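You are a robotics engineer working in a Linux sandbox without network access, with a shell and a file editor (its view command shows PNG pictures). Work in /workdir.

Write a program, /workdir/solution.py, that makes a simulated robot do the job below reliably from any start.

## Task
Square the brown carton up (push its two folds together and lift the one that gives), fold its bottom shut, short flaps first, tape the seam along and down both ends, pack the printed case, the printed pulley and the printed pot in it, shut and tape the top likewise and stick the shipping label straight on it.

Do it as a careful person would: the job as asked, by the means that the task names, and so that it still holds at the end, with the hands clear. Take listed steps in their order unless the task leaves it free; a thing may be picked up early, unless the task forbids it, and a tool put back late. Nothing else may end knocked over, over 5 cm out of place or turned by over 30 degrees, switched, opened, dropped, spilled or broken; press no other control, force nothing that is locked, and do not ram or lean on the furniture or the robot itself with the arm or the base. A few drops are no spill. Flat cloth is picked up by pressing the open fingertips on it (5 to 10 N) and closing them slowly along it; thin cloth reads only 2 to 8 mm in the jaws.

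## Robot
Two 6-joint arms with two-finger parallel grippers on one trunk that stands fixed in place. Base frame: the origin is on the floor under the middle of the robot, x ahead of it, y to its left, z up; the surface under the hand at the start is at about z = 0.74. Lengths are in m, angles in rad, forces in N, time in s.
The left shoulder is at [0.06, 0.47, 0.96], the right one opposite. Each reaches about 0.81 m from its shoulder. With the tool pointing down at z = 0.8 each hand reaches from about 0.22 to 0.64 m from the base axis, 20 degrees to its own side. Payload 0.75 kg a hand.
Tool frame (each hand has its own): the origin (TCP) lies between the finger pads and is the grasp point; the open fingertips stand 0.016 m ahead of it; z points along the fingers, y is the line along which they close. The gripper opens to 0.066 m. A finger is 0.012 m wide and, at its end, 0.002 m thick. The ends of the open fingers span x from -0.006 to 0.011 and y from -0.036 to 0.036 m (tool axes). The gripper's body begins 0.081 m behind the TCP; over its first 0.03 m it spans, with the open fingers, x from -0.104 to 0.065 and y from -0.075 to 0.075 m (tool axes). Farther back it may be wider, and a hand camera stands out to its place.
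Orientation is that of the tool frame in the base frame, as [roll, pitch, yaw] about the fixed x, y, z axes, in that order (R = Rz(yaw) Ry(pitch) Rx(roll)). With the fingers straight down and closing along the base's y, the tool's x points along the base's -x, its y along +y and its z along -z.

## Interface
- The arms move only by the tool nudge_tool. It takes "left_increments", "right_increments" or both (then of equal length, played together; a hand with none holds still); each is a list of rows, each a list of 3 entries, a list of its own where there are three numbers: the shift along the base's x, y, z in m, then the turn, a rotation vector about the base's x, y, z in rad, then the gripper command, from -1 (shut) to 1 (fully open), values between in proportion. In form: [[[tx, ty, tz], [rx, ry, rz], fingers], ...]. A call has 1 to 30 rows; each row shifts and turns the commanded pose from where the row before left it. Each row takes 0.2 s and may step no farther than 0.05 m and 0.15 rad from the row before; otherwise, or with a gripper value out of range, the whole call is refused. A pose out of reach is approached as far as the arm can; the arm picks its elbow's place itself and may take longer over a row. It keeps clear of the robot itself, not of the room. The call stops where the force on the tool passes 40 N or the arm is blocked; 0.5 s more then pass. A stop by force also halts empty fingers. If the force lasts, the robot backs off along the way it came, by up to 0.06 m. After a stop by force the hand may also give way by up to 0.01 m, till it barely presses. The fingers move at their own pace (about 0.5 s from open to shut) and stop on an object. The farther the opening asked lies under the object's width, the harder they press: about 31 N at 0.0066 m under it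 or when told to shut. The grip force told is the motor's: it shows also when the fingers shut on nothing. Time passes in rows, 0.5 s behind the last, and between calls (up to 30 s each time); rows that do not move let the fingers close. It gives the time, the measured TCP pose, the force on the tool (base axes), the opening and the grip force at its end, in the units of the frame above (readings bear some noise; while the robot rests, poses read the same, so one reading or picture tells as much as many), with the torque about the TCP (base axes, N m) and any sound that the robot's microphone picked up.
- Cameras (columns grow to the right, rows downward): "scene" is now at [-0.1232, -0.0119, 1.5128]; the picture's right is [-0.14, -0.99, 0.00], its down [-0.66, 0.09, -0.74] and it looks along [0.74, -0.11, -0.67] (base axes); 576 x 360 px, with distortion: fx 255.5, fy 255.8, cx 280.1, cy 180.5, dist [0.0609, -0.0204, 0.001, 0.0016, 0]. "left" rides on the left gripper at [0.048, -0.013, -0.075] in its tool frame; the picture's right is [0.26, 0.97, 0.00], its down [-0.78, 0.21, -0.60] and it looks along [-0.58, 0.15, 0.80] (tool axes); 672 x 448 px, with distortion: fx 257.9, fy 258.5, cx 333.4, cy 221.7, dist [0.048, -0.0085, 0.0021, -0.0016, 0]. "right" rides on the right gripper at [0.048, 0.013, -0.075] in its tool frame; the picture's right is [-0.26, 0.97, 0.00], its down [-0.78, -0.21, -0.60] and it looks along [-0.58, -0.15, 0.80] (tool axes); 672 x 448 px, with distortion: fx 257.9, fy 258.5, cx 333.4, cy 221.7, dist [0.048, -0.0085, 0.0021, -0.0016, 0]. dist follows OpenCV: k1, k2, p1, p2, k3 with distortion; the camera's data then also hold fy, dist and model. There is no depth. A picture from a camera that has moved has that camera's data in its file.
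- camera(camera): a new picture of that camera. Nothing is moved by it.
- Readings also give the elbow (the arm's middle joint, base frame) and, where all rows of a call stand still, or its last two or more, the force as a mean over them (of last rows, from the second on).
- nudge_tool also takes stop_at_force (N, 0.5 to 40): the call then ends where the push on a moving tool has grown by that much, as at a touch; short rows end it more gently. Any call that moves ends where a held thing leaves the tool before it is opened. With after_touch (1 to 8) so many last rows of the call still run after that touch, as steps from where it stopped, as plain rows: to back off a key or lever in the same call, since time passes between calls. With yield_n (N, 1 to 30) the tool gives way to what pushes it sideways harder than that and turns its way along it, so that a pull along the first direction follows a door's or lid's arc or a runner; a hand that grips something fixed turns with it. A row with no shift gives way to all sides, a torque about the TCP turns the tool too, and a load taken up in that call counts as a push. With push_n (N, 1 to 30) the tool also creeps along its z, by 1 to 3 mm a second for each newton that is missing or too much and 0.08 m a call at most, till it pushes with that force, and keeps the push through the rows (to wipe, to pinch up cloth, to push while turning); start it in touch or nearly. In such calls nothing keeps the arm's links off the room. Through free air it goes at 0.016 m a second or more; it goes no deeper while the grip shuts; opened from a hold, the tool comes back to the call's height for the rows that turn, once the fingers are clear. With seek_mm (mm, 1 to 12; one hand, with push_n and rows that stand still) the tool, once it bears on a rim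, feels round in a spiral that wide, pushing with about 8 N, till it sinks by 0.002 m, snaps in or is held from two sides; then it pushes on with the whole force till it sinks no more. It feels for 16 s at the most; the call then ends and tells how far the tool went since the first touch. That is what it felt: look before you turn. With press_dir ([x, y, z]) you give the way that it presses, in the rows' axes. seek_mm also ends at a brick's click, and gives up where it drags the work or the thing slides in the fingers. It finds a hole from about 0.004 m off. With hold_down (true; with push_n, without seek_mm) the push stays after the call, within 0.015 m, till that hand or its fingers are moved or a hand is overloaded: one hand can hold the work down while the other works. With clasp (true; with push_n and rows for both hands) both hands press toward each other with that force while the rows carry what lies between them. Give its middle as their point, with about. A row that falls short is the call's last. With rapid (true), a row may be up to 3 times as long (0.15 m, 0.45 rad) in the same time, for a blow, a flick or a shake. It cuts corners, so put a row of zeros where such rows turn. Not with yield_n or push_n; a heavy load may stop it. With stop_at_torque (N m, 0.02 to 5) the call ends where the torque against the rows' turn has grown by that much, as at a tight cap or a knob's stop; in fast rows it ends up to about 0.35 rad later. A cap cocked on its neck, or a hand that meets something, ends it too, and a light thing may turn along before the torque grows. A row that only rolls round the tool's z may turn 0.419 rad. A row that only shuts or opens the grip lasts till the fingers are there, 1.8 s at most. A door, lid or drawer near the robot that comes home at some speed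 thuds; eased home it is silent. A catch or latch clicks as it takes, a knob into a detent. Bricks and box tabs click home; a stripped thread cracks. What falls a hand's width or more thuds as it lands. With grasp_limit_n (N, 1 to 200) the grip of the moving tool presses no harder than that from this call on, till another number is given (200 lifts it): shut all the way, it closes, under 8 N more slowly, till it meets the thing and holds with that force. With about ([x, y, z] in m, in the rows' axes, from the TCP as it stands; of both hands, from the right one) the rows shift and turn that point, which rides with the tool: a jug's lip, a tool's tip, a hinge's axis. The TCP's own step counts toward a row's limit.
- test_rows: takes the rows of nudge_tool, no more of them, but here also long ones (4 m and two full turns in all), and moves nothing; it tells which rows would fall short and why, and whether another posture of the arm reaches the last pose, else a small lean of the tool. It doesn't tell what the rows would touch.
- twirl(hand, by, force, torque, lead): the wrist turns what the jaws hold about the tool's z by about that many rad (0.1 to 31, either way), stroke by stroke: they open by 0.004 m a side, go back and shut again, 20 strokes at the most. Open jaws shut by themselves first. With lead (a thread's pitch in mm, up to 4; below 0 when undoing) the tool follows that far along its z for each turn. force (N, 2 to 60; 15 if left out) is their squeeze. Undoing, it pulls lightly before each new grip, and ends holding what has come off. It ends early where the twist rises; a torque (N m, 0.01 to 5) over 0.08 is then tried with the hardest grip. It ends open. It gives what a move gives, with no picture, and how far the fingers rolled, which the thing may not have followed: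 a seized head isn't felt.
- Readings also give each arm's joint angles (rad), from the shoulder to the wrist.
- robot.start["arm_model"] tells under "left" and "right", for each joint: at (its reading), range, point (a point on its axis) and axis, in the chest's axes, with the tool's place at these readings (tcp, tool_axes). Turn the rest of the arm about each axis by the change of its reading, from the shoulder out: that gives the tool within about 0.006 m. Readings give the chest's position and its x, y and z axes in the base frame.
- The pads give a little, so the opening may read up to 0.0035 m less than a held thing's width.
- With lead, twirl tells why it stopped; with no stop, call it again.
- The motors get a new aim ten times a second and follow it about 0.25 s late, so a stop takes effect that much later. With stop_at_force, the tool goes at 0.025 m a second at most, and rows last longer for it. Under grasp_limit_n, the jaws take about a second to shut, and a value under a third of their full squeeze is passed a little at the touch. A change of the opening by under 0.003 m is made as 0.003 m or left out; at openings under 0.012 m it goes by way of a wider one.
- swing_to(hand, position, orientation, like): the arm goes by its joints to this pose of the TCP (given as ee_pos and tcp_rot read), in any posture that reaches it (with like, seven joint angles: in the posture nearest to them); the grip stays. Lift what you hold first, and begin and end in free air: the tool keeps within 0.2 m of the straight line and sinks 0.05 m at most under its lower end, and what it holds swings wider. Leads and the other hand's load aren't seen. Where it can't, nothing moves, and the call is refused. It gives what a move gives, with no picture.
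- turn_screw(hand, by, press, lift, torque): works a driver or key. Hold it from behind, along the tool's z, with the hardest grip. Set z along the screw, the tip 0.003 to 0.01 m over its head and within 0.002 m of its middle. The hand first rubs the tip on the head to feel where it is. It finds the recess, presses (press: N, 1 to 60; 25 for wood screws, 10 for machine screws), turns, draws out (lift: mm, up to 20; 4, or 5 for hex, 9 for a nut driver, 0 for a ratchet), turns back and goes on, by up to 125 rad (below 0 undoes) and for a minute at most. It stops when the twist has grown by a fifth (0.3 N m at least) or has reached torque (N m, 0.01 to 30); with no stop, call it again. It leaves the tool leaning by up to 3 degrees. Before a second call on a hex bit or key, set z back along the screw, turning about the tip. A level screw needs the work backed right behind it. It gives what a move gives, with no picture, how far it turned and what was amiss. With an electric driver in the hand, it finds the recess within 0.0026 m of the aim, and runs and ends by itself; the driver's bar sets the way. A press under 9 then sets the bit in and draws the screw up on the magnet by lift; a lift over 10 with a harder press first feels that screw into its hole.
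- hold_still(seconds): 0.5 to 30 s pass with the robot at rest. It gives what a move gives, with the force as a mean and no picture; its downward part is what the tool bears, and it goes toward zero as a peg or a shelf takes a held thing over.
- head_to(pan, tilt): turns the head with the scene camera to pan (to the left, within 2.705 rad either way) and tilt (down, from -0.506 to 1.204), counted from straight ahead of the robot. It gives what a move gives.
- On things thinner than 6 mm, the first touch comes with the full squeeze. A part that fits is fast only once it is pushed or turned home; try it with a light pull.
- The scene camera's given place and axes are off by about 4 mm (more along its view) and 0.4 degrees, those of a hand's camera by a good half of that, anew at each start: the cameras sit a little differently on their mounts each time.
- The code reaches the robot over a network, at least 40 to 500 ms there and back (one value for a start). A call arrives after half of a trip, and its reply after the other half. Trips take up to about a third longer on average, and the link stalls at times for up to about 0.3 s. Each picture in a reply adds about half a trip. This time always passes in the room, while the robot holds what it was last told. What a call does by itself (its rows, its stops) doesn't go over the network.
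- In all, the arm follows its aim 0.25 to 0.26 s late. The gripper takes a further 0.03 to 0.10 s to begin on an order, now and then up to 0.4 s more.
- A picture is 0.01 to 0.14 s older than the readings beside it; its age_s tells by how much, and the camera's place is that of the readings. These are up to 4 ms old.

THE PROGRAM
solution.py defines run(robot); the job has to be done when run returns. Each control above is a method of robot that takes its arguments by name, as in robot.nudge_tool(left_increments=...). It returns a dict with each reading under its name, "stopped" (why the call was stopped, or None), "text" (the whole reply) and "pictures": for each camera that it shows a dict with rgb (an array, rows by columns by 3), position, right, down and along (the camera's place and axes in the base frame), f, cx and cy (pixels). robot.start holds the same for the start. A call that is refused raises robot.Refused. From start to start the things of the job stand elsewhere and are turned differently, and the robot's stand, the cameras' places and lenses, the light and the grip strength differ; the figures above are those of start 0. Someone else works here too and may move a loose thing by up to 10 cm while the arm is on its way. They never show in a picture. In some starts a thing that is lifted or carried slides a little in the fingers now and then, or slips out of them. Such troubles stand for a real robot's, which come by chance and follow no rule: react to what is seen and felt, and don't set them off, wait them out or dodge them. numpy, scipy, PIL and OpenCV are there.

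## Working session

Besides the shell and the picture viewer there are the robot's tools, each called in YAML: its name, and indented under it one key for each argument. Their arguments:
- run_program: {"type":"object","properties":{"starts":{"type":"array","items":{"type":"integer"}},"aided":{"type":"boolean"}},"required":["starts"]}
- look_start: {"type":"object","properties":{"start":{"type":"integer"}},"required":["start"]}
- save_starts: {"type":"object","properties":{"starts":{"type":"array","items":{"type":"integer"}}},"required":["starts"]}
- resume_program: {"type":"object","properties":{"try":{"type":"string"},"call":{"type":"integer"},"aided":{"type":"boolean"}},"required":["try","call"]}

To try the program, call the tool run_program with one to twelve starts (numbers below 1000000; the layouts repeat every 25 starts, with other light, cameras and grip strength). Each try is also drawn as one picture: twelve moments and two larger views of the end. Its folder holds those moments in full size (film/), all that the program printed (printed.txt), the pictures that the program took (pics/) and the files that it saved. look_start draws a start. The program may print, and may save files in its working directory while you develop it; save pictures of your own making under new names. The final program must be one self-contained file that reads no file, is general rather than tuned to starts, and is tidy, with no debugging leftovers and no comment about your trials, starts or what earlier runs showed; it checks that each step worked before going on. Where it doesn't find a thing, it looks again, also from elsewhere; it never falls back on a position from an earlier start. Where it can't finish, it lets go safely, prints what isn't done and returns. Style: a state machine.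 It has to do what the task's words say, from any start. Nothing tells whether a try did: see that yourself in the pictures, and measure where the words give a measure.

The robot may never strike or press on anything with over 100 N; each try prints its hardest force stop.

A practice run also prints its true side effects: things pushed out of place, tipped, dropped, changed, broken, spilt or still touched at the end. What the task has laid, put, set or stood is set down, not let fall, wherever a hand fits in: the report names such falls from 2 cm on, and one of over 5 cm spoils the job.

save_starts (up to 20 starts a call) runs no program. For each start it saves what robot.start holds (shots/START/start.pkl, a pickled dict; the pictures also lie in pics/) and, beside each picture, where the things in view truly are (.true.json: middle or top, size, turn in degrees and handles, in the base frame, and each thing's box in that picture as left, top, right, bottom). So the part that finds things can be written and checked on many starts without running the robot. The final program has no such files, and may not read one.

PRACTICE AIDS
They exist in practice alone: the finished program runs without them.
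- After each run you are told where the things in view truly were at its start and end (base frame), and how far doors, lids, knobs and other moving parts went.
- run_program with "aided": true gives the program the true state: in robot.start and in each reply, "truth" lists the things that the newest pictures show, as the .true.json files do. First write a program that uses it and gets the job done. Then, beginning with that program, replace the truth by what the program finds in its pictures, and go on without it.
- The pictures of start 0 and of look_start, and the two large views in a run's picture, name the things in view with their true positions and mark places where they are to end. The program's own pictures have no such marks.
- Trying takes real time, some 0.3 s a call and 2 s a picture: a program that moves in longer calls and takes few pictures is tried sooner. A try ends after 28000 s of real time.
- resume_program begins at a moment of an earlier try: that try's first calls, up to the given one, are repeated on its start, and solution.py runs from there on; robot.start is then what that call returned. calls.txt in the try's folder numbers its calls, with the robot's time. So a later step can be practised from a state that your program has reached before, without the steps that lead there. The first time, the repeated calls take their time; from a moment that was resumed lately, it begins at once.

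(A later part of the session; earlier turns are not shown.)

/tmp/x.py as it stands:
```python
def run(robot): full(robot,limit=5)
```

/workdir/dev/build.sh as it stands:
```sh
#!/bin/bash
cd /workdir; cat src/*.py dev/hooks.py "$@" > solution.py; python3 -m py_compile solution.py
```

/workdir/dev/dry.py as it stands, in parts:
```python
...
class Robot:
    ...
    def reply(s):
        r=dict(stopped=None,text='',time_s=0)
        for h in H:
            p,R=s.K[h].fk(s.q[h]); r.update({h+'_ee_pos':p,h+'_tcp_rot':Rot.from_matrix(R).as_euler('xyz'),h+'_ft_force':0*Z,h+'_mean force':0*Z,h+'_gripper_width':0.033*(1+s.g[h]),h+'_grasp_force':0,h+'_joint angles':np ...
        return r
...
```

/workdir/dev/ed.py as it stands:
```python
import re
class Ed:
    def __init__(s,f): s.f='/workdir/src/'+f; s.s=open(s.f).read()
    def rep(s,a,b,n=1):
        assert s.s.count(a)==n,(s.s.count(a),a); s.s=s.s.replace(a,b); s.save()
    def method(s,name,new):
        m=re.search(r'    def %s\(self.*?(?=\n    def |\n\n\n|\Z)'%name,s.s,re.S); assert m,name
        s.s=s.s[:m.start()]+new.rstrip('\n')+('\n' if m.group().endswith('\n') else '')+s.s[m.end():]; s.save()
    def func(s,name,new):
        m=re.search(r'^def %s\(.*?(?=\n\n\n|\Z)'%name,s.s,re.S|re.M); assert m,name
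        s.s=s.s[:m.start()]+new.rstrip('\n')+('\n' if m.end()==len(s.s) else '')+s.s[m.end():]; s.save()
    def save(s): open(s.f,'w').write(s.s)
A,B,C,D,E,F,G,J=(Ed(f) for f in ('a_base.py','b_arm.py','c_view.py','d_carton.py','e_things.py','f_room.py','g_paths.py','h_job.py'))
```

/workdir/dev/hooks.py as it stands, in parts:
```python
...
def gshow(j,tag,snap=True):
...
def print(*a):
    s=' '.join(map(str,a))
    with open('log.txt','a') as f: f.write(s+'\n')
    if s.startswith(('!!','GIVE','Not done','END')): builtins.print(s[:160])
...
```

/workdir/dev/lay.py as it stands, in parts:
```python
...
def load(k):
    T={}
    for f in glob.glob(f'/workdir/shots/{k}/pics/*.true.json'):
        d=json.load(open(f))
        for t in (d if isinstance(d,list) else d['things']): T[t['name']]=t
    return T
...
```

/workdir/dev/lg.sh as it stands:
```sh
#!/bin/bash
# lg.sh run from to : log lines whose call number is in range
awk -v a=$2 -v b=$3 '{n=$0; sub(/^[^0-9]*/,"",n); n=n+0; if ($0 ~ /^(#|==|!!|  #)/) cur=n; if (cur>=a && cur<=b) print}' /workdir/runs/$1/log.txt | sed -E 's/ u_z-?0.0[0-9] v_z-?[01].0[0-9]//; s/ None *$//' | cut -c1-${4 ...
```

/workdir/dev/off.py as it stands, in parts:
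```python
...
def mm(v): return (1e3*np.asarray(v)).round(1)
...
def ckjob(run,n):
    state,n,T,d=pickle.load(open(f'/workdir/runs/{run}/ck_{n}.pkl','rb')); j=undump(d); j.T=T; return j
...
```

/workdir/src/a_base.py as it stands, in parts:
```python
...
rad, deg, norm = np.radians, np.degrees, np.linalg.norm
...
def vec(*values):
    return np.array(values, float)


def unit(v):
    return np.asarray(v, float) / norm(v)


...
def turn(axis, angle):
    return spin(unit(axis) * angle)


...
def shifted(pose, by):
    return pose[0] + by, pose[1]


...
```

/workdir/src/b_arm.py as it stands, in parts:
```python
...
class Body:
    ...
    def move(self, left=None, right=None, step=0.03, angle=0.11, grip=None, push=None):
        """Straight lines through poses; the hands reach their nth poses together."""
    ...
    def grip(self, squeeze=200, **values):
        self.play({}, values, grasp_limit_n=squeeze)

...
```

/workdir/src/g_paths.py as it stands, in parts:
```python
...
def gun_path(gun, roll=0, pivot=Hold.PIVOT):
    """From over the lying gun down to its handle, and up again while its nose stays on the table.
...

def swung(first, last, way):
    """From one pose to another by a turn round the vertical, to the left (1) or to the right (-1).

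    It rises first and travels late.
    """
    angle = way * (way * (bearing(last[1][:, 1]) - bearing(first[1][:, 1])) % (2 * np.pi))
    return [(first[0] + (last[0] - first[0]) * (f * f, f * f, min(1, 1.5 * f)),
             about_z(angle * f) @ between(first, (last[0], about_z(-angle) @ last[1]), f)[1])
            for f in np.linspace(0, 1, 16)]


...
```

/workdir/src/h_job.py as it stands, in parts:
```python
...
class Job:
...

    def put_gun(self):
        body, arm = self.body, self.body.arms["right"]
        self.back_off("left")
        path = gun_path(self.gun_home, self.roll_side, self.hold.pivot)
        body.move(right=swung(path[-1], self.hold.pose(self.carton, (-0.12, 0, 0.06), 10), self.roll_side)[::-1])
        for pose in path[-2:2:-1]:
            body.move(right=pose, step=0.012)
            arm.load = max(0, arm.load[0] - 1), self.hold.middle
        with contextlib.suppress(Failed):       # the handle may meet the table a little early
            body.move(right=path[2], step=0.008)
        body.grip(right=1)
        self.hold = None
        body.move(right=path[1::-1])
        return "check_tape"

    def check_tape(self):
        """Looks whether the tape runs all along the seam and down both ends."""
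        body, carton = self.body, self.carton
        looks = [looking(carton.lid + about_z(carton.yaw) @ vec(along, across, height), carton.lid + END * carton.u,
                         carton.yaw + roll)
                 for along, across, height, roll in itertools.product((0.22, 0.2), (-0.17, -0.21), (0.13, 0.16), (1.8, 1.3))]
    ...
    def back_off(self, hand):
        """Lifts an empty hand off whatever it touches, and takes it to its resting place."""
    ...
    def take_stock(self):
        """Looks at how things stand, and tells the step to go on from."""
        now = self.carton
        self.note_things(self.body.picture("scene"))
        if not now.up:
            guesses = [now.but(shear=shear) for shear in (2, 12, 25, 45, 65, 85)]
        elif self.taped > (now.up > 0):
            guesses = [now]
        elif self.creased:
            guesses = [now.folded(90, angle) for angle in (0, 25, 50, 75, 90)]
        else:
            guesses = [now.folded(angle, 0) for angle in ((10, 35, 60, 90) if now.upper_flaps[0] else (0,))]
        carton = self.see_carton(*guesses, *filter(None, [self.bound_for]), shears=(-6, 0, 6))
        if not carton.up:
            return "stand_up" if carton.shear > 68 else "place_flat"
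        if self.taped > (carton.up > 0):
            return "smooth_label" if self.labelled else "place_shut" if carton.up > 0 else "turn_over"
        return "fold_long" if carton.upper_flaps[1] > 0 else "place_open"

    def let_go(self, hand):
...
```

```bash
cd /workdir; for r in $(grep -l "take_gun an arm was stopped: stopped in row . (right hand): the held" runs/1[0-3]?_start*/log.txt); do echo $r; grep -E "gun width|FAILED|^#[0-9]+ gun \[" $r | cut -c1-100 | grep -B1 -A1 "held\|stopped in row"; done; cat > /tmp/e.py <<'EOF'
exec(open('/workdir/dev/ed.py').read())
G.rep('''def swung(first, last, way):''','''def lowering_path(gun, roll, pivot):
    """The gun comes down nearly level, so that it would not tumble if it slipped. Then the open hand leaves."""
    path = gun_path(gun, roll, pivot)
    grasp, R = path[2]
    R = turn(R[:, 1], -np.sign(R[:, 1] @ np.cross(Z, R[:, 0])) * rad(pivot - 25)) @ R
    return [shifted(path[-1], 0.07 * Z)] + [(grasp + height * Z, R) for height in (0.22, 0.075, 0.04, 0.015, 0, 0.13)]


def swung(first, last, way):''')
G.rep("turn(R[:, 1], -np.sign(R[:, 1] @ np.cross(Z, R[:, 0])) * rad(pivot - 25)) @ R","turn(np.cross(Z, R[:, 0]), rad(25 - pivot)) @ R")
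J.method('put_gun','''    def put_gun(self):
        body, arm = self.body, self.body.arms["right"]
        self.back_off("left")
        path = lowering_path(self.gun_home, self.roll_side, self.hold.pivot)
        body.move(right=swung(path[0], self.hold.pose(self.carton, (-0.12, 0, 0.06), 10), self.roll_side)[::-1])
        gshow(self, "top")
        body.move(right=path[1])
        gshow(self, "level")
        for pose in path[2:5]:
            body.move(right=pose, step=0.012)
            gshow(self, "low")
            arm.load = max(0, arm.load[0] - 1.5), self.hold.middle
        with contextlib.suppress(Failed):       # the handle may meet the table a little early
            body.move(right=path[5], step=0.008)
        gshow(self, "down")
        body.grip(right=1)
        self.hold = None
        body.move(right=path[6])
        return "check_tape"
''')
J.rep('''        return "fold_long" if carton.upper_flaps[1] > 0 else "place_open"
''','''        return {0: "place_open", 90: "check_tape"}.get(carton.upper_flaps[1], "fold_long")
''')
EOF
python3 /tmp/e.py; echo "def run(robot): full(robot,('137_start53',212),'turn_over',limit=1)" > /tmp/x.py; dev/build.sh /tmp/x.py
```

```text
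runs/108_start7/log.txt
#126 gun width 0.0218 None 
!! FAILED 128 take_gun an arm was stopped: stopped in row 1 (right hand): the held thing left the to
#159 gun [10 -4  0] 20.3 [0.501, -0.521, 0.769] 21 None 
--
#258 gun width 0.0218 None 
!! FAILED 487 fold_long an arm was stopped: stopped in row 3 (left hand): the force on the tool pass
!! FAILED 505 fold_long an arm was stopped: stopped in row 5 (left hand): the force on the tool pass
!! FAILED 526 fold_long an arm was stopped: stopped in row 5 (right hand): the force on the tool pas
runs/117_start18/log.txt
!! FAILED 67 open_up the carton is not to be seen as it should be
!! FAILED 137 fold_short an arm was stopped: stopped in row 3 (left hand): the force on the tool pas
#181 gun [12  5  0] -7.28 [0.468, -0.381, 0.769] -7 None 
--
#588 gun width 0.0218 14.5 None 
!! FAILED 590 take_gun an arm was stopped: stopped in row 1 (right hand): the held thing left the to
#621 gun [12  5  0] -7.13 [0.464, -0.392, 0.769] -7 None 
runs/136_start47/log.txt
#389 gun width 0.0218 12.2 None 
!! FAILED 390 take_gun an arm was stopped: stopped in row 4 (right hand): the held thing left the to
#423 gun [ 1 -2  0] -9.11 [0.463, -0.44, 0.769] -9 None 
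```

resume_program:
  try: "runs/137_start53"
  call: 212
  aided: true

```text
start 53: the program ran to its end; ended at 387 s after 23 calls; force stops 0; side effects: none; picture: runs/138_start53/film.png
truly, at the start (base frame, m): brown carton middle [0.469, 0.002, 0.742], turned -108.0 degrees; printed case middle [0.505, 0.244, 0.763], turned 46.0 degrees; brown carton inside top [0.426, 0.015, 0.818], turned -108.0 degrees; printed pulley middle [0.444, 0.317, 0.764], turned 40.0 degrees; printed pot middle [0.383, 0.389, 0.769], turned 40.0 degrees; shipping label middle [0.625, -0.279, 0.815], turned -83.0 degrees; parts board middle [0.444, 0.317, 0.744], turned 40.0 degrees; brown carton back bottom flap middle [0.338, -0.114, 0.751], turned to 0.0 degrees (shut 90.0, open 0.0); brown carton front bottom flap middle [0.384, 0.029, 0.742], turned to 0.0 degrees (shut 90.0, open 0.0); brown carton back wall middle [0.423, -0.141, 0.751], turned to 178.0 degrees (shut 90.0, open 0.0); brown carton left bottom flap middle [0.398, 0.061, 0.748], turned to 0.0 degrees (shut 90.0, open 0.0); brown carton left wall middle [0.479, 0.035, 0.748], turned to 2.0 degrees (shut 90.0, open 0.0); brown carton back top flap middle [0.507, -0.168, 0.751], turned to 0.0 degrees (shut 90.0, open 0.0); brown carton front top flap middle [0.553, -0.026, 0.742], turned to 0.0 degrees (shut 90.0, open 0.0); brown carton left top flap middle [0.56, 0.009, 0.748], turned to 0.0 degrees (shut 90.0, open 0.0)
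truly, at the end (base frame, m): brown carton middle [0.32, -0.127, 0.866], turned -33.0 degrees; printed case middle [0.505, 0.244, 0.763], turned 46.0 degrees; brown carton inside top [0.362, -0.063, 0.911], turned -33.0 degrees; printed pulley middle [0.444, 0.317, 0.764], turned 40.0 degrees; printed pot middle [0.383, 0.389, 0.769], turned 40.0 degrees; shipping label middle [0.625, -0.279, 0.815], turned -83.0 degrees; red tape gun middle [0.432, -0.392, 0.767], turned -44.0 degrees; brown carton front bottom flap middle [0.341, -0.095, 0.917], turned to 90.3 degrees (shut 90.0, open 0.0); brown carton right bottom flap middle [0.428, -0.104, 0.912], turned to 91.3 degrees (shut 90.0, open 0.0); parts board middle [0.444, 0.317, 0.744], turned 40.0 degrees
truly, parts that move: brown carton back bottom flap turns from 90 (shut) to 0 (open) degrees: 0 at the start, -6.8 to 90.4 on the way, 90.3 at the end; brown carton front bottom flap turns from 90 (shut) to 0 (open) degrees: 0 at the start, -1.5 to 90.4 on the way, 90.3 at the end; brown carton back wall turns from 90 (shut) to 0 (open) degrees: 178 at the start, 45 to 178 on the way, 92.5 at the end; brown carton left bottom flap turns from 90 (shut) to 0 (open) degrees: 0 at the start, 0 to 172 on the way, 91.1 at the end; brown carton left wall turns from 90 (shut) to 0 (open) degrees: 2 at the start, 2 to 135 on the way, 87.5 at the end; brown carton back top flap turns from 90 (shut) to 0 (open) degrees: 0 at the start, 0 to 4.1 on the way, 2 at the end; brown carton front top flap turns from 90 (shut) to 0 (open) degrees: 0 at the start, 0 to 3 on the way, 1.1 at the end; brown carton left top flap turns from 90 (shut) to 0 (open) degrees: 0 at the start, 0 to 0 on the way, 0 at the end
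!! FAILED 219 put_gun an arm was stopped: stopped in row 1 (right hand): the held thing left the tool; the commanded pose is now the measured one
END turn_over
```

```bash
cd /workdir; dev/lg.sh 138_start53 212 236 170; sed -n '213,222p' runs/138_start53/calls.txt; python3 - <<'EOF'
import pickle,glob
for f in sorted(glob.glob('/workdir/runs/138_start53/*.pkl')):
    if f[-5] in 'sr' and f[-6]=='_':
        d=pickle.load(open(f,'rb')); print(f[-9:],[t for t in d['truth'] if 'gun' in t['name']])
EOF
```

```text
  #217>> heard: thud
#218 top goal[-347 -320  -59] read[-346 -319  -59] snap thud M0.24 w12.3
  #219>> stopped in row 1 (right hand): the held thing left the tool; the commanded pose is now the measured one
!! FAILED 219 put_gun an arm was stopped: stopped in row 1 (right hand): the held thing left the tool; the commanded pose is now the measured one
== #219 t=354 recover
== #228 t=370 take_stock
#229 feeder [ 626 -273  815] 1.58
#230 see C[370 -61]y-33s86 0.497 
#230 see C[370 -61]y-33s86 0.502 
== #230 t=370 check_tape
#234 see C[370 -61]y-33s86 0.494  T:[365 -65 866] y-34 s90 B?/91/90/?
#234 see C[370 -61]y-33s86 0.494  T:[365 -65 866] y-34 s90 B?/91/90/?
#235 feeder [ 626 -273  815] 1.6
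#235 tape [13 13 13 15 14 15] 0.163 21 [16 14 14 14 13 13]  T:[365 -65 866] y-34 s90 B?/91/90/?
== #235 t=383 turn_over
END turn_over
213 335.2 s nudge_tool
214 336.1 s nudge_tool
215 340.2 s nudge_tool
216 346.9 s nudge_tool
217 353.1 s nudge_tool
218 353.2 s camera
219 354.5 s nudge_tool
220 355.9 s nudge_tool
221 357.2 s nudge_tool
222 358.2 s nudge_tool
218_s.pkl [{'name': 'red tape gun', 'centre': [0.425, -0.411, 0.777], 'size': [0.307, 0.125, 0.058], 'yaw': -46.0, 'tilt': 164, 'foot_top_z': [0.728, 0.825], 'handles': [[0.372, -0.333, 0.769]]}]
229_s.pkl [{'name': 'red tape gun', 'centre': [0.432, -0.392, 0.767], 'size': [0.307, 0.125, 0.058], 'yaw': -44.0, 'tilt': 176, 'foot_top_z': [0.727, 0.808], 'handles': [[0.376, -0.315, 0.761]]}]
230_s.pkl [{'name': 'red tape gun', 'centre': [0.432, -0.392, 0.767], 'size': [0.307, 0.125, 0.058], 'yaw': -44.0, 'tilt': 176, 'foot_top_z': [0.727, 0.808], 'handles': [[0.376, -0.315, 0.761]]}]
232_r.pkl [{'name': 'red tape gun', 'centre': [0.432, -0.392, 0.767], 'size': [0.307, 0.125, 0.058], 'yaw': -44.0, 'tilt': 176, 'foot_top_z': [0.727, 0.808], 'handles': [[0.376, -0.315, 0.761]]}]
234_s.pkl [{'name': 'red tape gun', 'centre': [0.432, -0.392, 0.767], 'size': [0.307, 0.125, 0.058], 'yaw': -44.0, 'tilt': 176, 'foot_top_z': [0.727, 0.808], 'handles': [[0.376, -0.315, 0.761]]}]
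235_s.pkl [{'name': 'red tape gun', 'centre': [0.432, -0.392, 0.767], 'size': [0.307, 0.125, 0.058], 'yaw': -44.0, 'tilt': 176, 'foot_top_z': [0.727, 0.808], 'handles': [[0.376, -0.315, 0.761]]}]
```

```bash
cd /workdir; cat > /tmp/v.py <<'EOF'
exec(open('/workdir/dev/off.py').read())
import re
for run in sorted(glob.glob('/workdir/runs/13[3-7]_start*')):
    L=open(run+'/log.txt').read()
    for m in re.finditer(r'== #(\d+) t=\d+ put_gun\n(.*)',L):
        try: j=ckjob(run.split('/')[-1],int(m[1]))
        except Exception: continue
        if 'red tape gun' not in j.T or j.hold is None: continue
        a=j.body.arms['right']; p,R=a.pose(a.q); G=j.T['red tape gun']; c=vec(*G['centre']); d=vec(*G['handles'][0])-c
        R1=Rotation.align_vectors([unit(d),-0.01*R[:,1]],[unit([-0.094,-0.016,0]),0.01*Y])[0].as_matrix()
        print(run.split('t')[-1],mm((p-c)@R1).round().astype(int),'w%.1f'%(1e3*j.body.reply['right_gripper_width']),'F%.0f'%j.body.reply['right_grasp_force'],'SLIP' if 'held' in m[2] else '',end=' | ')
EOF
OMP_NUM_THREADS=1 python3 /tmp/v.py | sed -E 's/ +/ /g'
```

```text
37 [-64 -17 -13] w22.1 F33 | 37 [-63 -17 -12] w22.1 F33 | 38 [-71 -20 -12] w21.9 F33 | 38 [-67 -18 -12] w21.8 F33 | 39 [-70 -19 -12] w22.0 F33 | 39 [-69 -20 -13] w22.0 F33 | 41 [-66 -20 -14] w22.3 F33 | 41 [-66 -19 -15] w22.6 F33 | 42 [-80 -18 -16] w22.6 F21 | 42 [-65 -17 -15] w24.1 F21 | 42 [-66 -18 -12] w23.3 F21 | 43 [-62 -16 -16] w22.4 F33 | 57 [-68 -13 -12] w22.2 F33 | 57 [-61 -12 -9] w22.4 F33 | 44 [-68 -11 -13] w23.4 F22 | 44 [-67 -12 -14] w23.0 F23 | 45 [-71 -12 -13] w22.7 F33 | 45 [-59 -12 -14] w22.4 F33 | 46 [-70 -18 -12] w24.4 F21 | 46 [-72 -19 -15] w23.4 F21 | 47 [-66 -20 -18] w22.4 F32 | 47 [-65 -18 -23] w20.4 F28 | 47 [-68 -19 -16] w21.6 F32 | 48 [-70 -15 -10] w22.1 F33 |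 48 [-67 -15 -14] w22.1 F33 | 55 [-68 -18 -14] w22.5 F24 | 55 [-68 -19 -11] w23.4 F24 | 55 [-67 -19 -9] w23.4 F24 | 68 [-64 -18 -13] w22.1 F32 | 68 [-65 -18 -13] w22.1 F33 | 115 [-70 -18 -10] w22.2 F33 | 115 [-67 -19 -11] w22.5 F34 | 126 [-65 -21 -9] w23.0 F25 | 126 [-66 -21 -8] w23.4 F26 | 49 [-68 -12 -8] w24.2 F21 | 49 [-69 -12 -10] w22.9 F21 | 50 [-65 -29 -12] w22.4 F33 | 50 [-70 -28 -12] w22.2 F33 | 52 [-64 -15 -10] w22.4 F33 | 52 [-65 -15 -12] w22.0 F33 | 53 [-70 -14 -15] w23.6 F21 SLIP | 60 [-63 -17 -16] w22.6 F29 SLIP | 90 [-73 -17 -10] w22.6 F33 | 
```

```bash
cd /workdir; wc -l src/*; cat dev/build.sh; cat dev/final.py; cat /tmp/x.py
```

```text
    91 src/a_base.py
   343 src/b_arm.py
   135 src/c_view.py
   170 src/d_carton.py
   179 src/e_things.py
    52 src/f_room.py
   353 src/g_paths.py
   895 src/h_job.py
  2218 total
#!/bin/bash
cd /workdir; cat src/*.py dev/hooks.py "$@" > solution.py; python3 -m py_compile solution.py
import glob,re
s=''.join(open(f).read() for f in sorted(glob.glob('/workdir/src/*.py')))
s=s.replace('''
    def note(self, *what):
        pass
''','')
out=[l for l in s.split('\n') if not re.match(r'\s*(self\.note|feel|gshow|cshow)\(',l)]
open('/workdir/solution.py','w').write('\n'.join(out))
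def run(robot): full(robot,('137_start53',212),'turn_over',limit=1)
```

```bash
cd /workdir; sed -n 1,420p src/h_job.py
```

```text
# ---------------------------------------------------------------- the job

# Camera place, the point on the table it looks at (y toward the hand's own side), and roll.
SURVEY = (((0.30, 0.38, 1.08), (0.42, 0.36), 0.0), ((0.44, 0.38, 1.05), (0.55, 0.32), -0.3),
          ((0.44, 0.24, 1.08), (0.44, 0.34), 0.8), ((0.48, 0.32, 1.06), (0.50, 0.18), -1.3),
          ((0.47, 0.17, 1.06), (0.62, 0.08), -0.4), ((0.41, 0.12, 1.06), (0.45, -0.12), -1.3),
          ((0.28, 0.14, 1.07), (0.38, 0.10), 0.1), ((0.30, 0.24, 1.10), (0.55, 0.16), -0.1))
GLANCES = ((0, 0.85), (0.1, 0.8), (-0.1, 0.9))      # the head's pan and tilt, for the first survey and for further ones


class Job:
    def __init__(self, robot):
        self.body = Body(robot)
        self.room = Room()
        self.carton = self.last_look = None
        self.surveys = 0
        self.parts = {}
        self.gun = self.gun_home = self.hold = self.label = None
        self.taped = 0                  # how many of the carton's ends are taped shut
        self.retaped = False            # whether the tape on its upper end had to be laid again
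        self.creased = False            # whether the short flaps of its open end are known to stay down
        self.labelled = False           # whether the label has been laid on the lid
        self.bound_for = None           # where the carton was last to go
        self.carries = None             # the name of the part in the left hand
        self.unpacked, self.slot_side = list(SLOTS), 1

    def survey(self):
        """Looks over the table with all cameras, and makes them agree on its grain and on the flat carton."""
        body = self.body
        for h in HANDS:
            body.swing(h, body.arms[h].resting())
        pan, tilt = GLANCES[self.surveys % len(GLANCES)]
        self.surveys += 1
        body.take(body.robot.head_to(pan=pan, tilt=tilt))
        views = []
        for stops in zip(SURVEY, SURVEY[4:] + SURVEY[:4]):
            body.go(**{h: surveying(h, *stop) for h, stop in zip(HANDS, stops)})
            views += [(h, body.picture(h)) for h in HANDS]
        body.rest()
        scene = body.picture("scene")
        for camera in HANDS + ("scene",):
            body.gains[camera] = balance([view for h, view in views + [("scene", scene)] if h == camera])
        calibrate(body.arms, views)
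        found = [(rough, strength, *locate([view for _, view in views], rough, 0.021, 3))
                 for rough, strength in flat_cartons(scene)]
        rough, _, carton, strength = max(found, key=lambda f: f[1] + f[3])
        self.note("survey", *[x for f in found for x in f[1::2]], carton.centre - rough.centre)
        if strength < 0.24:
            raise Failed("the flat carton is not to be seen")
        R = about_z(carton.yaw - rough.yaw)
        body.head = scene.p, scene.R = carton.centre + R @ (scene.p - rough.centre), R @ scene.R
        self.room.front, back = table_limits(scene)
        self.room.put("leaflet", vec(back + 0.1, 0, 0), 0, (0.2, 1.2), 1.0)
        self.carton, self.last_look = carton, scene
        self.note_things(scene)
        return "place_flat"

    def note_things(self, scene):
        """Notes where the things stand that the hands and the carton must keep clear of."""
        room = self.room
        self.gun = find_gun(scene) or self.gun
        if self.gun:
            middle, yaw = self.gun
            room.put("gun handle", middle + about_z(yaw) @ HANDLE, yaw, (0.125, 0.03), TABLE + 0.045)
            room.put("gun roll", middle + about_z(yaw) @ HUB, yaw, (0.1, 0.1), TABLE + 0.058)
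            room.put("gun roller", middle + about_z(yaw) @ ROLLER, yaw, (0.04, 0.04), TABLE + 0.058)
        middle, yaw, score = find_feeder(scene)
        self.note("feeder", middle, score, None)
        if score > 0.75:
            self.label = middle, yaw
            room.put("feeder", middle + 0.026 * heading(yaw), yaw, (0.12, 0.12), FEEDER_TOP)
            room.put("label", middle, yaw, LABEL_SIZE, FEEDER_TOP)
        row = [found[0] for found in (find_part(scene, name) for name in PART_SIZES) if found]
        if len(row) == 3 and "board" not in room.boxes:
            room.put("board", np.mean(row, 0), bearing(row[0] - row[2]), (0.3, 0.13), PART_FOOT)
        for name in self.unpacked:
            self.see_part(scene, name)

    def see_part(self, view, name):
        found = find_part(view, name)
        if found and "board" in self.room.boxes and not self.room.covers("board", found[0]):
            found = find_part(view, name, TABLE)
        if found and self.carton.up > 0 and self.room.beside(self.carton).covers("carton", found[0]):
            return None
        if found:
            self.parts[name] = foot, yaw = found
            self.room.put(name, foot, yaw, PART_SIZES[name], foot[2] + PART_SIZES[name][2])
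        return found

    def reach(self, moves, shifts=np.zeros((1, 3)), most=1.0):
        """1 where the arms can follow these (hand, path) pairs with ease, below 0 where not at all."""
        ease = np.full(len(shifts), most)
        for hand, path in moves:
            left = ease > -0.3
            ease[left] = np.minimum(ease[left], self.body.arms[hand].margins(path, shifts[left]).max(0) / 0.2)
        return ease

    def choose_place(self, plan, near, yaws, options=(None,), check=lambda carton: 1):
        """The best place for a piece of work, as near to a given one as is easy: (carton, option, ease)."""
        places = grid(vec(0.44, -0.02, 0), X, Y, (0.24, 0.36), 0.01).reshape(-1, 3)
        found = []
        for yaw, (rank, option) in itertools.product([near.yaw, *rad(yaws)], enumerate(options)):
            carton = near.but(yaw=yaw)
            points, moves = plan(carton, option)
            away = np.vstack([places - near.foot * LEVEL, np.zeros(3)])
            on_table = (points[:, 0].min() + np.ptp(points[:, 0]) / 4 + away[:, 0] - self.room.front) / 0.03
            ease = np.minimum(self.reach(moves, away, 2.0), on_table)
            away, ease = away[ease > -0.25], ease[ease > -0.25]
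            points = np.vstack([points] + [gripper_points(path) for _, path in moves])
            ease = np.minimum(ease, self.room.clearance(points, away) / 0.015)
            way = norm(away, axis=1) + 0.15 * abs(wrap(yaw - near.yaw))
            price = 1.5 * way + 0.55 * (near is self.carton) * (way > 0) + 0.03 * rank - 0.1 * np.clip(ease - 1, 0, 1)
            ease = np.minimum(ease, 1)
            found += [(ease[k], price[k], carton.centre + away[k], yaw, option) for k in np.flatnonzero(ease > -0.4)]
        best, most = None, -np.inf
        for ease, price, place, yaw, option in sorted(found, key=lambda f: f[1] - f[0])[:400]:
            if ease - price > most:
                carton = near.but(place=place, yaw=yaw)
                ease = min(ease, check(carton))
                if ease > -0.4 and ease - price > most:
                    best, most = (carton, option, ease), ease - price
        if not best:
            raise Failed("there is no place for the carton within reach")
        return best

    def drag_way(self, goal):
        """The places that the carton passes on its way to a goal, and the ease of that way."""
        now = self.carton
        if self.is_at(goal):
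            return [], 1
        ways, paths = [], towing_paths if now.up and self.taped <= (now.up > 0) else drag_paths
        for aside in (np.zeros(3), -0.03 * X, 0.04 * Y - 0.02 * X, 0.04 * Y, -0.03 * Y):
            stops = [now.but(place=now.centre + (goal.centre - now.centre) * f + aside * min(1, 4 * f, 4 - 4 * f),
                             yaw=now.yaw + wrap(goal.yaw - now.yaw) * f) for f in np.linspace(0, 1, 9)]
            ease = min(1, self.room.clearance(np.vstack([c.outline() for c in stops[1:]])) / 0.01 + 0.7)
            ways.append((stops, min(ease, *self.reach(paths(stops).items())) if ease > 0 else ease))
            if ways[-1][1] >= 1:
                break
        return strongest(ways)

    def plan_opening(self):
        """A place to open the carton, and how far it may slide there."""
        return self.choose_place(opening, self.carton, np.arange(-125, -80, 6), (0.1, 0.07, 0.13),
                                 lambda flat: self.drag_way(flat)[1])

    def plan_closing(self, near, check):
        return self.choose_place(closing, near, np.arange(-40, -4, 5), check=check)

    def plan_packing(self, near, check=lambda carton: 1):
        handy = [name for name in self.unpacked if name in self.parts and self.pick_way(name, self.room)[1] > -0.6]
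        return self.choose_place(packing, near, np.arange(-65, 0, 10), (1, -1), lambda carton: min(
            [check(carton)] + [self.pick_way(name, self.room.beside(carton))[1] + 0.5 for name in handy]))

    def pick_way(self, name, room):
        """The best way for the left hand to lean at a part, as (direction, degrees), and its ease."""
        place, yaw = self.parts[name]
        if name != "case":
            yaw = bearing(from_shoulder("left", place))
        best = None, -np.inf
        for angle, lean in itertools.product((0, 180) if name == "case" else (0, 30, -30, 60, -60, 90, -90), (25, 15, 35)):
            way, price = (heading(yaw + rad(angle)), lean), abs(lean - 25) / 30
            if 1 - price > best[1]:
                path = picking_path(name, place, *way, self.slot_side)
                ease = min(room.clearance(gripper_points(path), but=(name, "board")) / 0.01,
                           *self.reach([("left", path)]))
                best = strongest([best, (way, ease - price)])
        return best

    def plan_labelling(self):
        """The way to take the label, as (grasp, pitch), and a place for the carton that suits it."""
        def ease(way, room):
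            points = gripper_points(densify(peeling_path(self.label, *way)))
            return min(room.clearance(points, but=("label", "feeder", "leaflet")), points[:, 2].min() - TABLE) / 0.015

        def worth(way):
            free = min(ease(way, self.room), *self.reach([("right", peeling_path(self.label, *way))]))
            stays = min(ease(way, self.room.beside(self.carton)), *self.reach(labelling(self.carton, way[0])[1]))
            return free + 0.4 * max(stays, 0) - 0.01 * way[1] - 0.003 * abs(way[0][0] - 25)

        way = max(itertools.product(itertools.product((15, 25, 35, 45), (1, -1)), (18, 25, 33, 42)), key=worth)
        return way, self.choose_place(
            labelling, self.carton, np.arange(-40, 11, 10), way[:1],
            lambda carton: min(ease(way, self.room.beside(carton)), self.drag_way(carton)[1]))[0]

    def see_carton(self, *guesses, shears=(0,)):
        """Finds the carton, shaped like one of the guesses: near them, else farther off."""
        views, found = [self.body.picture("scene")], []
        for reach, swing in ((0.035, 10), (0.14, 40)):
            found += [locate(views, guess, reach, swing, shears) for guess in guesses or [self.carton]]
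            carton, strength = strongest(found)
            self.note("see", carton, strength)
            if strength > 0.5:
                break
        if strength < 0.34:
            raise Failed("the carton is not to be seen as it should be")
        self.carton, self.last_look, self.bound_for = carton, views[0], None
        return carton

    def check_carton(self):
        """A last look, past the hands, before they close in."""
        alike = likeness(self.last_look, self.body.picture("scene"), self.carton)
        self.note("check", alike)
        if alike < 0.62:
            raise Failed("the carton has been moved")

    def drag(self, goal):
        """Slides the flat or the sealed carton to a place, under the fingertips of both hands."""
        body, stops = self.body, self.drag_way(goal)[0]
        above, on = drag_paths(stops, 0.028), drag_paths(stops, -0.009)
        body.go(grip=dict(left=-1, right=-1), **{h: [shifted(above[h][0], 0.08 * Z)] + on[h] for h in HANDS})
        body.move(**{h: above[h][0] for h in HANDS})
        body.settle(*HANDS)
        self.check_carton()
        body.move(**{h: on[h][0] for h in HANDS}, step=0.012)
        body.move(**on, step=0.012)
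        body.move(**{h: above[h][-1] for h in HANDS})
        body.rest()
        self.see_carton(goal, stops[0])

    def place_flat(self):
        goal, self.slide, ease = self.plan_opening()
        self.note("goal", goal, self.slide, ease)
        if self.is_at(goal):
            return "open_up"
        self.drag(goal)
        return "open_up" if self.is_at(goal, 0.012) else "place_flat"

    def is_at(self, goal, within=1e-6):
        return norm(goal.centre - self.carton.centre) + 0.1 * abs(wrap(goal.yaw - self.carton.yaw)) < within

    def open_up(self):
        """Pushes the folds together, lifts the right one, and goes well past square, for the card springs back."""
        body, arm, u, slide = self.body, self.body.arms["right"], self.carton.u, self.slide
        carton = self.carton.but(place=self.carton.centre - 0.012 * u)
        rise = dict(left=0.0, right=0.0)

        def poses(hand, *stages):
            return [shifted(fold_poses(carton, slide, *stage)[hand], rise[hand] * Z) for stage in stages]

        def height(hand, stage):
            return (body.where(hand)[0] - poses(hand, stage)[0][0])[2]

        now = carton.shear
        body.go(grip=dict(left=0.2, right=0.2), **dict(opening(carton, slide)[1][:2]))
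        body.move(left=poses("left", (now, 0, 0.025)), right=poses("right", (now, 0.04, 0.025)))
        body.settle(*HANDS)
        self.check_carton()
        body.move(left=poses("left", (now, 0, 0.004)), right=poses("right", (now, 0.04)), step=0.006)
        body.touch(*HANDS[:1 + (now < 8)])
        rise["left"] = height("left", (now,))
        feel(self, "touch")
        rise["right"] = height("right", (now,)) + 0.004 if now < 8 else 0
        change = 0.0
        for attempt in range(8):
            for gap in (0.03, 0.022, 0.014, 0.008)[attempt > 0:]:
                body.move(right=poses("right", (now, gap)), step=0.005)
                feel(self, gap, ["right"])
                arm.trim = arm.trim + 0.5 * (arm.goal - arm.q) * (gap > 0.01)
            body.move(right=poses("right", (now, -0.002)), step=0.008)
            feel(self, "in")
            if now > 15:
                break
            body.press(left=5 * u - 2 * Z, right=-11 * u)
            flat = self.span()
            feel(self, "press")
            body.move(right=poses("right", (10,), (20,)) + [shifted(poses("right", (30,))[0], -slide / 6 * u)],
                      step=0.008, push=dict(right=-9 * u))
            given = flat - self.span()
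            feel(self, "given %.4f" % given)
            if 0.006 < given < 0.02:
                break
            # pushed too low, the carton rises flat; too high, the fingers slip over its fold
            body.move(right=poses("right", (7, 0, 0.003)), step=0.012)
            body.move(right=poses("right", (now, 0.025, 0.012)), step=0.012, push=dict(right=0 * u))
            need = 1 if given < 0.006 else -1
            change = need * (0.001 if need * change < 0 else 0.002)
            rise["right"] += change
        else:
            raise Failed("the carton does not give")
        rise["left"] += 0.001
        body.move(left=poses("left", (30,)), right=poses("right", (30,)), push=dict(left=7 * u))
        for shear, force, down in ((45, 7, 1), (65, 5, 1), (85, 4, 3)):
            if shear > now:
                body.move(**{h: poses(h, (shear,)) for h in HANDS}, step=0.007, angle=0.03,
                          push=dict(left=(force + 2) * u, right=-force * u - down * Z))
                feel(self, shear)
        body.move(left=poses("left", (85, 0.03, 0.015), (85, 0.1, 0.1)), push=dict(left=0 * u))
        feel(self, "away")
        for shear in (100, 115, 125, 135):
            body.move(right=poses("right", (shear,)), step=0.012, push=dict(right=-2 * u - 3 * Z))
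            feel(self, shear, ["right"])
        body.move(right=poses("right", (120,), (105,), (90,), (80, 0.01), (80, 0.03, 0.1)), step=0.015,
                  push=dict(right=0 * u))
        feel(self, "off", ["right"])
        body.rest()
        if self.see_carton(opened(carton, slide, 85), shears=(-20, -10, 0, 10)).shear < 68:
            raise Failed("the carton has sprung back")
        return "stand_up"

    def stand_up(self):
        body = self.body
        goal = self.plan_closing(Carton((0.39, -0.06), rad(-20), -1, self.carton.shear),
                                 lambda carton: self.room.clearance(shape(carton)) / 0.015 - 1)[0]
        self.note("goal", goal)
        self.bound_for, path = goal, stand_path(self.carton, goal)
        body.go(grip=dict(left=0.6), left=path)
        body.move(left=path[1])
        body.settle("left")
        self.check_carton()
        body.move(left=path[2], step=0.015)
        body.grip(left=-1)
        feel(self, body.width("left"), ["left"])
        if body.width("left") < 0.001:
            raise Failed("the flap is not in the fingers")
        for pose in path[3:]:
            body.move(left=pose, step=0.015, angle=0.08)
            feel(self, "lift", ["left"])
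        body.grip(left=0)
        self.carton = goal
        self.back_off("left")
        self.see_carton(shears=(-6, 0, 6))
        return "place_open"

    def place_open(self):
        """Tows the standing carton by a flap to where the next piece of work can be done."""
        body = self.body
        packs = self.carton.up > 0 and self.unpacked
        goal, option, ease = (self.plan_packing if packs else self.plan_closing)(
            self.carton, lambda carton: self.drag_way(carton)[1] + 0.5)
        self.slot_side = option or self.slot_side
        stops = self.drag_way(goal)[0]
        self.note("goal", goal, ease)
        if stops:
            path = towing_paths(stops)["left"]
            body.go(grip=dict(left=1), left=[shifted(path[0], 0.075 * Z + 0.03 * self.carton.n)] + path)
            body.move(left=shifted(path[0], 0.045 * Z))
            body.settle("left")
            self.check_carton()
            body.move(left=path[0], step=0.012)
            body.grip(left=-1)
            if body.width("left") < 0.001:
                raise Failed("the flap is not in the fingers")
            body.move(left=[shifted(pose, 0.003 * Z) for pose in path], step=0.015)
            body.grip(left=0)
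            self.carton = goal
            self.back_off("left")
            self.see_carton(shears=(-6, 0, 6))
            if not self.is_at(goal, 0.015):
                return "place_open"
        return "seek_part" if packs else "fold_long" if self.creased else "fold_short"

    def fold_short(self):
        """Folds the short flaps in and pinches them against their walls, so that they stay down."""
        body = self.body
        paths = short_flap_paths(self.carton)
        body.go(grip=dict(left=1, right=1), **paths)
        body.move(**{h: paths[h][1] for h in HANDS})
        body.settle(*HANDS)
        self.check_carton()
        self.carton = self.carton.folded(60, 0)
        for k in (2, 4, 6):
            body.move(**{h: paths[h][k:k + 2] for h in HANDS}, step=0.012)
            feel(self, k)
        body.grip(left=-1, right=-1)
        feel(self, "%.4f %.4f" % (body.width("left"), body.width("right")))
        self.creased = all(0.005 < body.width(h) < 0.012 for h in HANDS)
        body.grip(left=1, right=1)
        body.move(**{h: shifted(paths[h][-1], 0.13 * Z) for h in HANDS}, step=0.015)
        if not self.creased:
            raise Failed("a short flap has not gone down")
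        body.rest()
        self.see_carton(squared(self.carton).folded(90, 0), shears=(-4, 0, 4))
        return "fold_long"

    def fold_long(self):
        body = self.body
        (_, stop), (_, far), (_, near), (_, both) = long_flap_paths(self.carton)
        body.go(grip=dict(left=-1, right=1), left=far + both, right=stop + near)
        body.move(left=far[1], right=stop[1])
        body.settle(*HANDS)
        self.check_carton()
        body.move(right=stop[2], step=0.012)
        body.move(left=far[2:4], step=0.012)
        feel(self, "far")
        body.move(left=far[4:], step=0.012, push=dict(left=-9 * Z))
        feel(self, "far")
        body.move(right=near[:2])
        body.move(right=near[2], step=0.012, push=dict(left=-12 * Z - 4 * self.carton.n))
        body.move(right=near[3], step=0.012)
        feel(self, "near")
        body.move(right=near[4:6], step=0.012, push=dict(left=-9 * Z, right=-11 * Z))
        feel(self, "near")
        body.move(left=both[0], push=dict(left=0 * Z))
        body.move(left=both[1], grip=dict(left=1))
        body.move(left=both[2], step=0.012, push=dict(left=-14 * Z))
        feel(self, "both")
        body.move(right=near[6:], push=dict(right=0 * Z))
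        body.rest("right")
        feel(self, "held")
        self.carton, score = find_seam(body.picture("left"), self.carton.folded(90, 90))
        self.note("seam", self.carton, score)
        if score < 0.06:
            raise Failed("the long flaps do not meet")
        return "take_gun"

    def take_gun(self):
        body, arm = self.body, self.body.arms["right"]
        self.gun = find_gun(body.picture("scene")) or self.gun
        body.go(grip=dict(right=1), right=gun_path(self.gun))
        self.roll_side = np.sign(arm.goal[5])
        for attempt in range(5):
            found = find_handle(body.picture("right"), self.gun[1])
            self.note("gun", found and found[0] - self.gun[0], found and deg(found[1]), body.robot.T["red tape gun"]["centre"], body.robot.T["red tape gun"]["yaw"], None)
            if not found or norm(found[0] - self.gun[0]) > 0.04:
                raise Failed("the tape gun is not under the hand")
            if attempt and norm((found[0] - self.gun[0])[:2]) < 0.008:
                break
            self.gun = found
```

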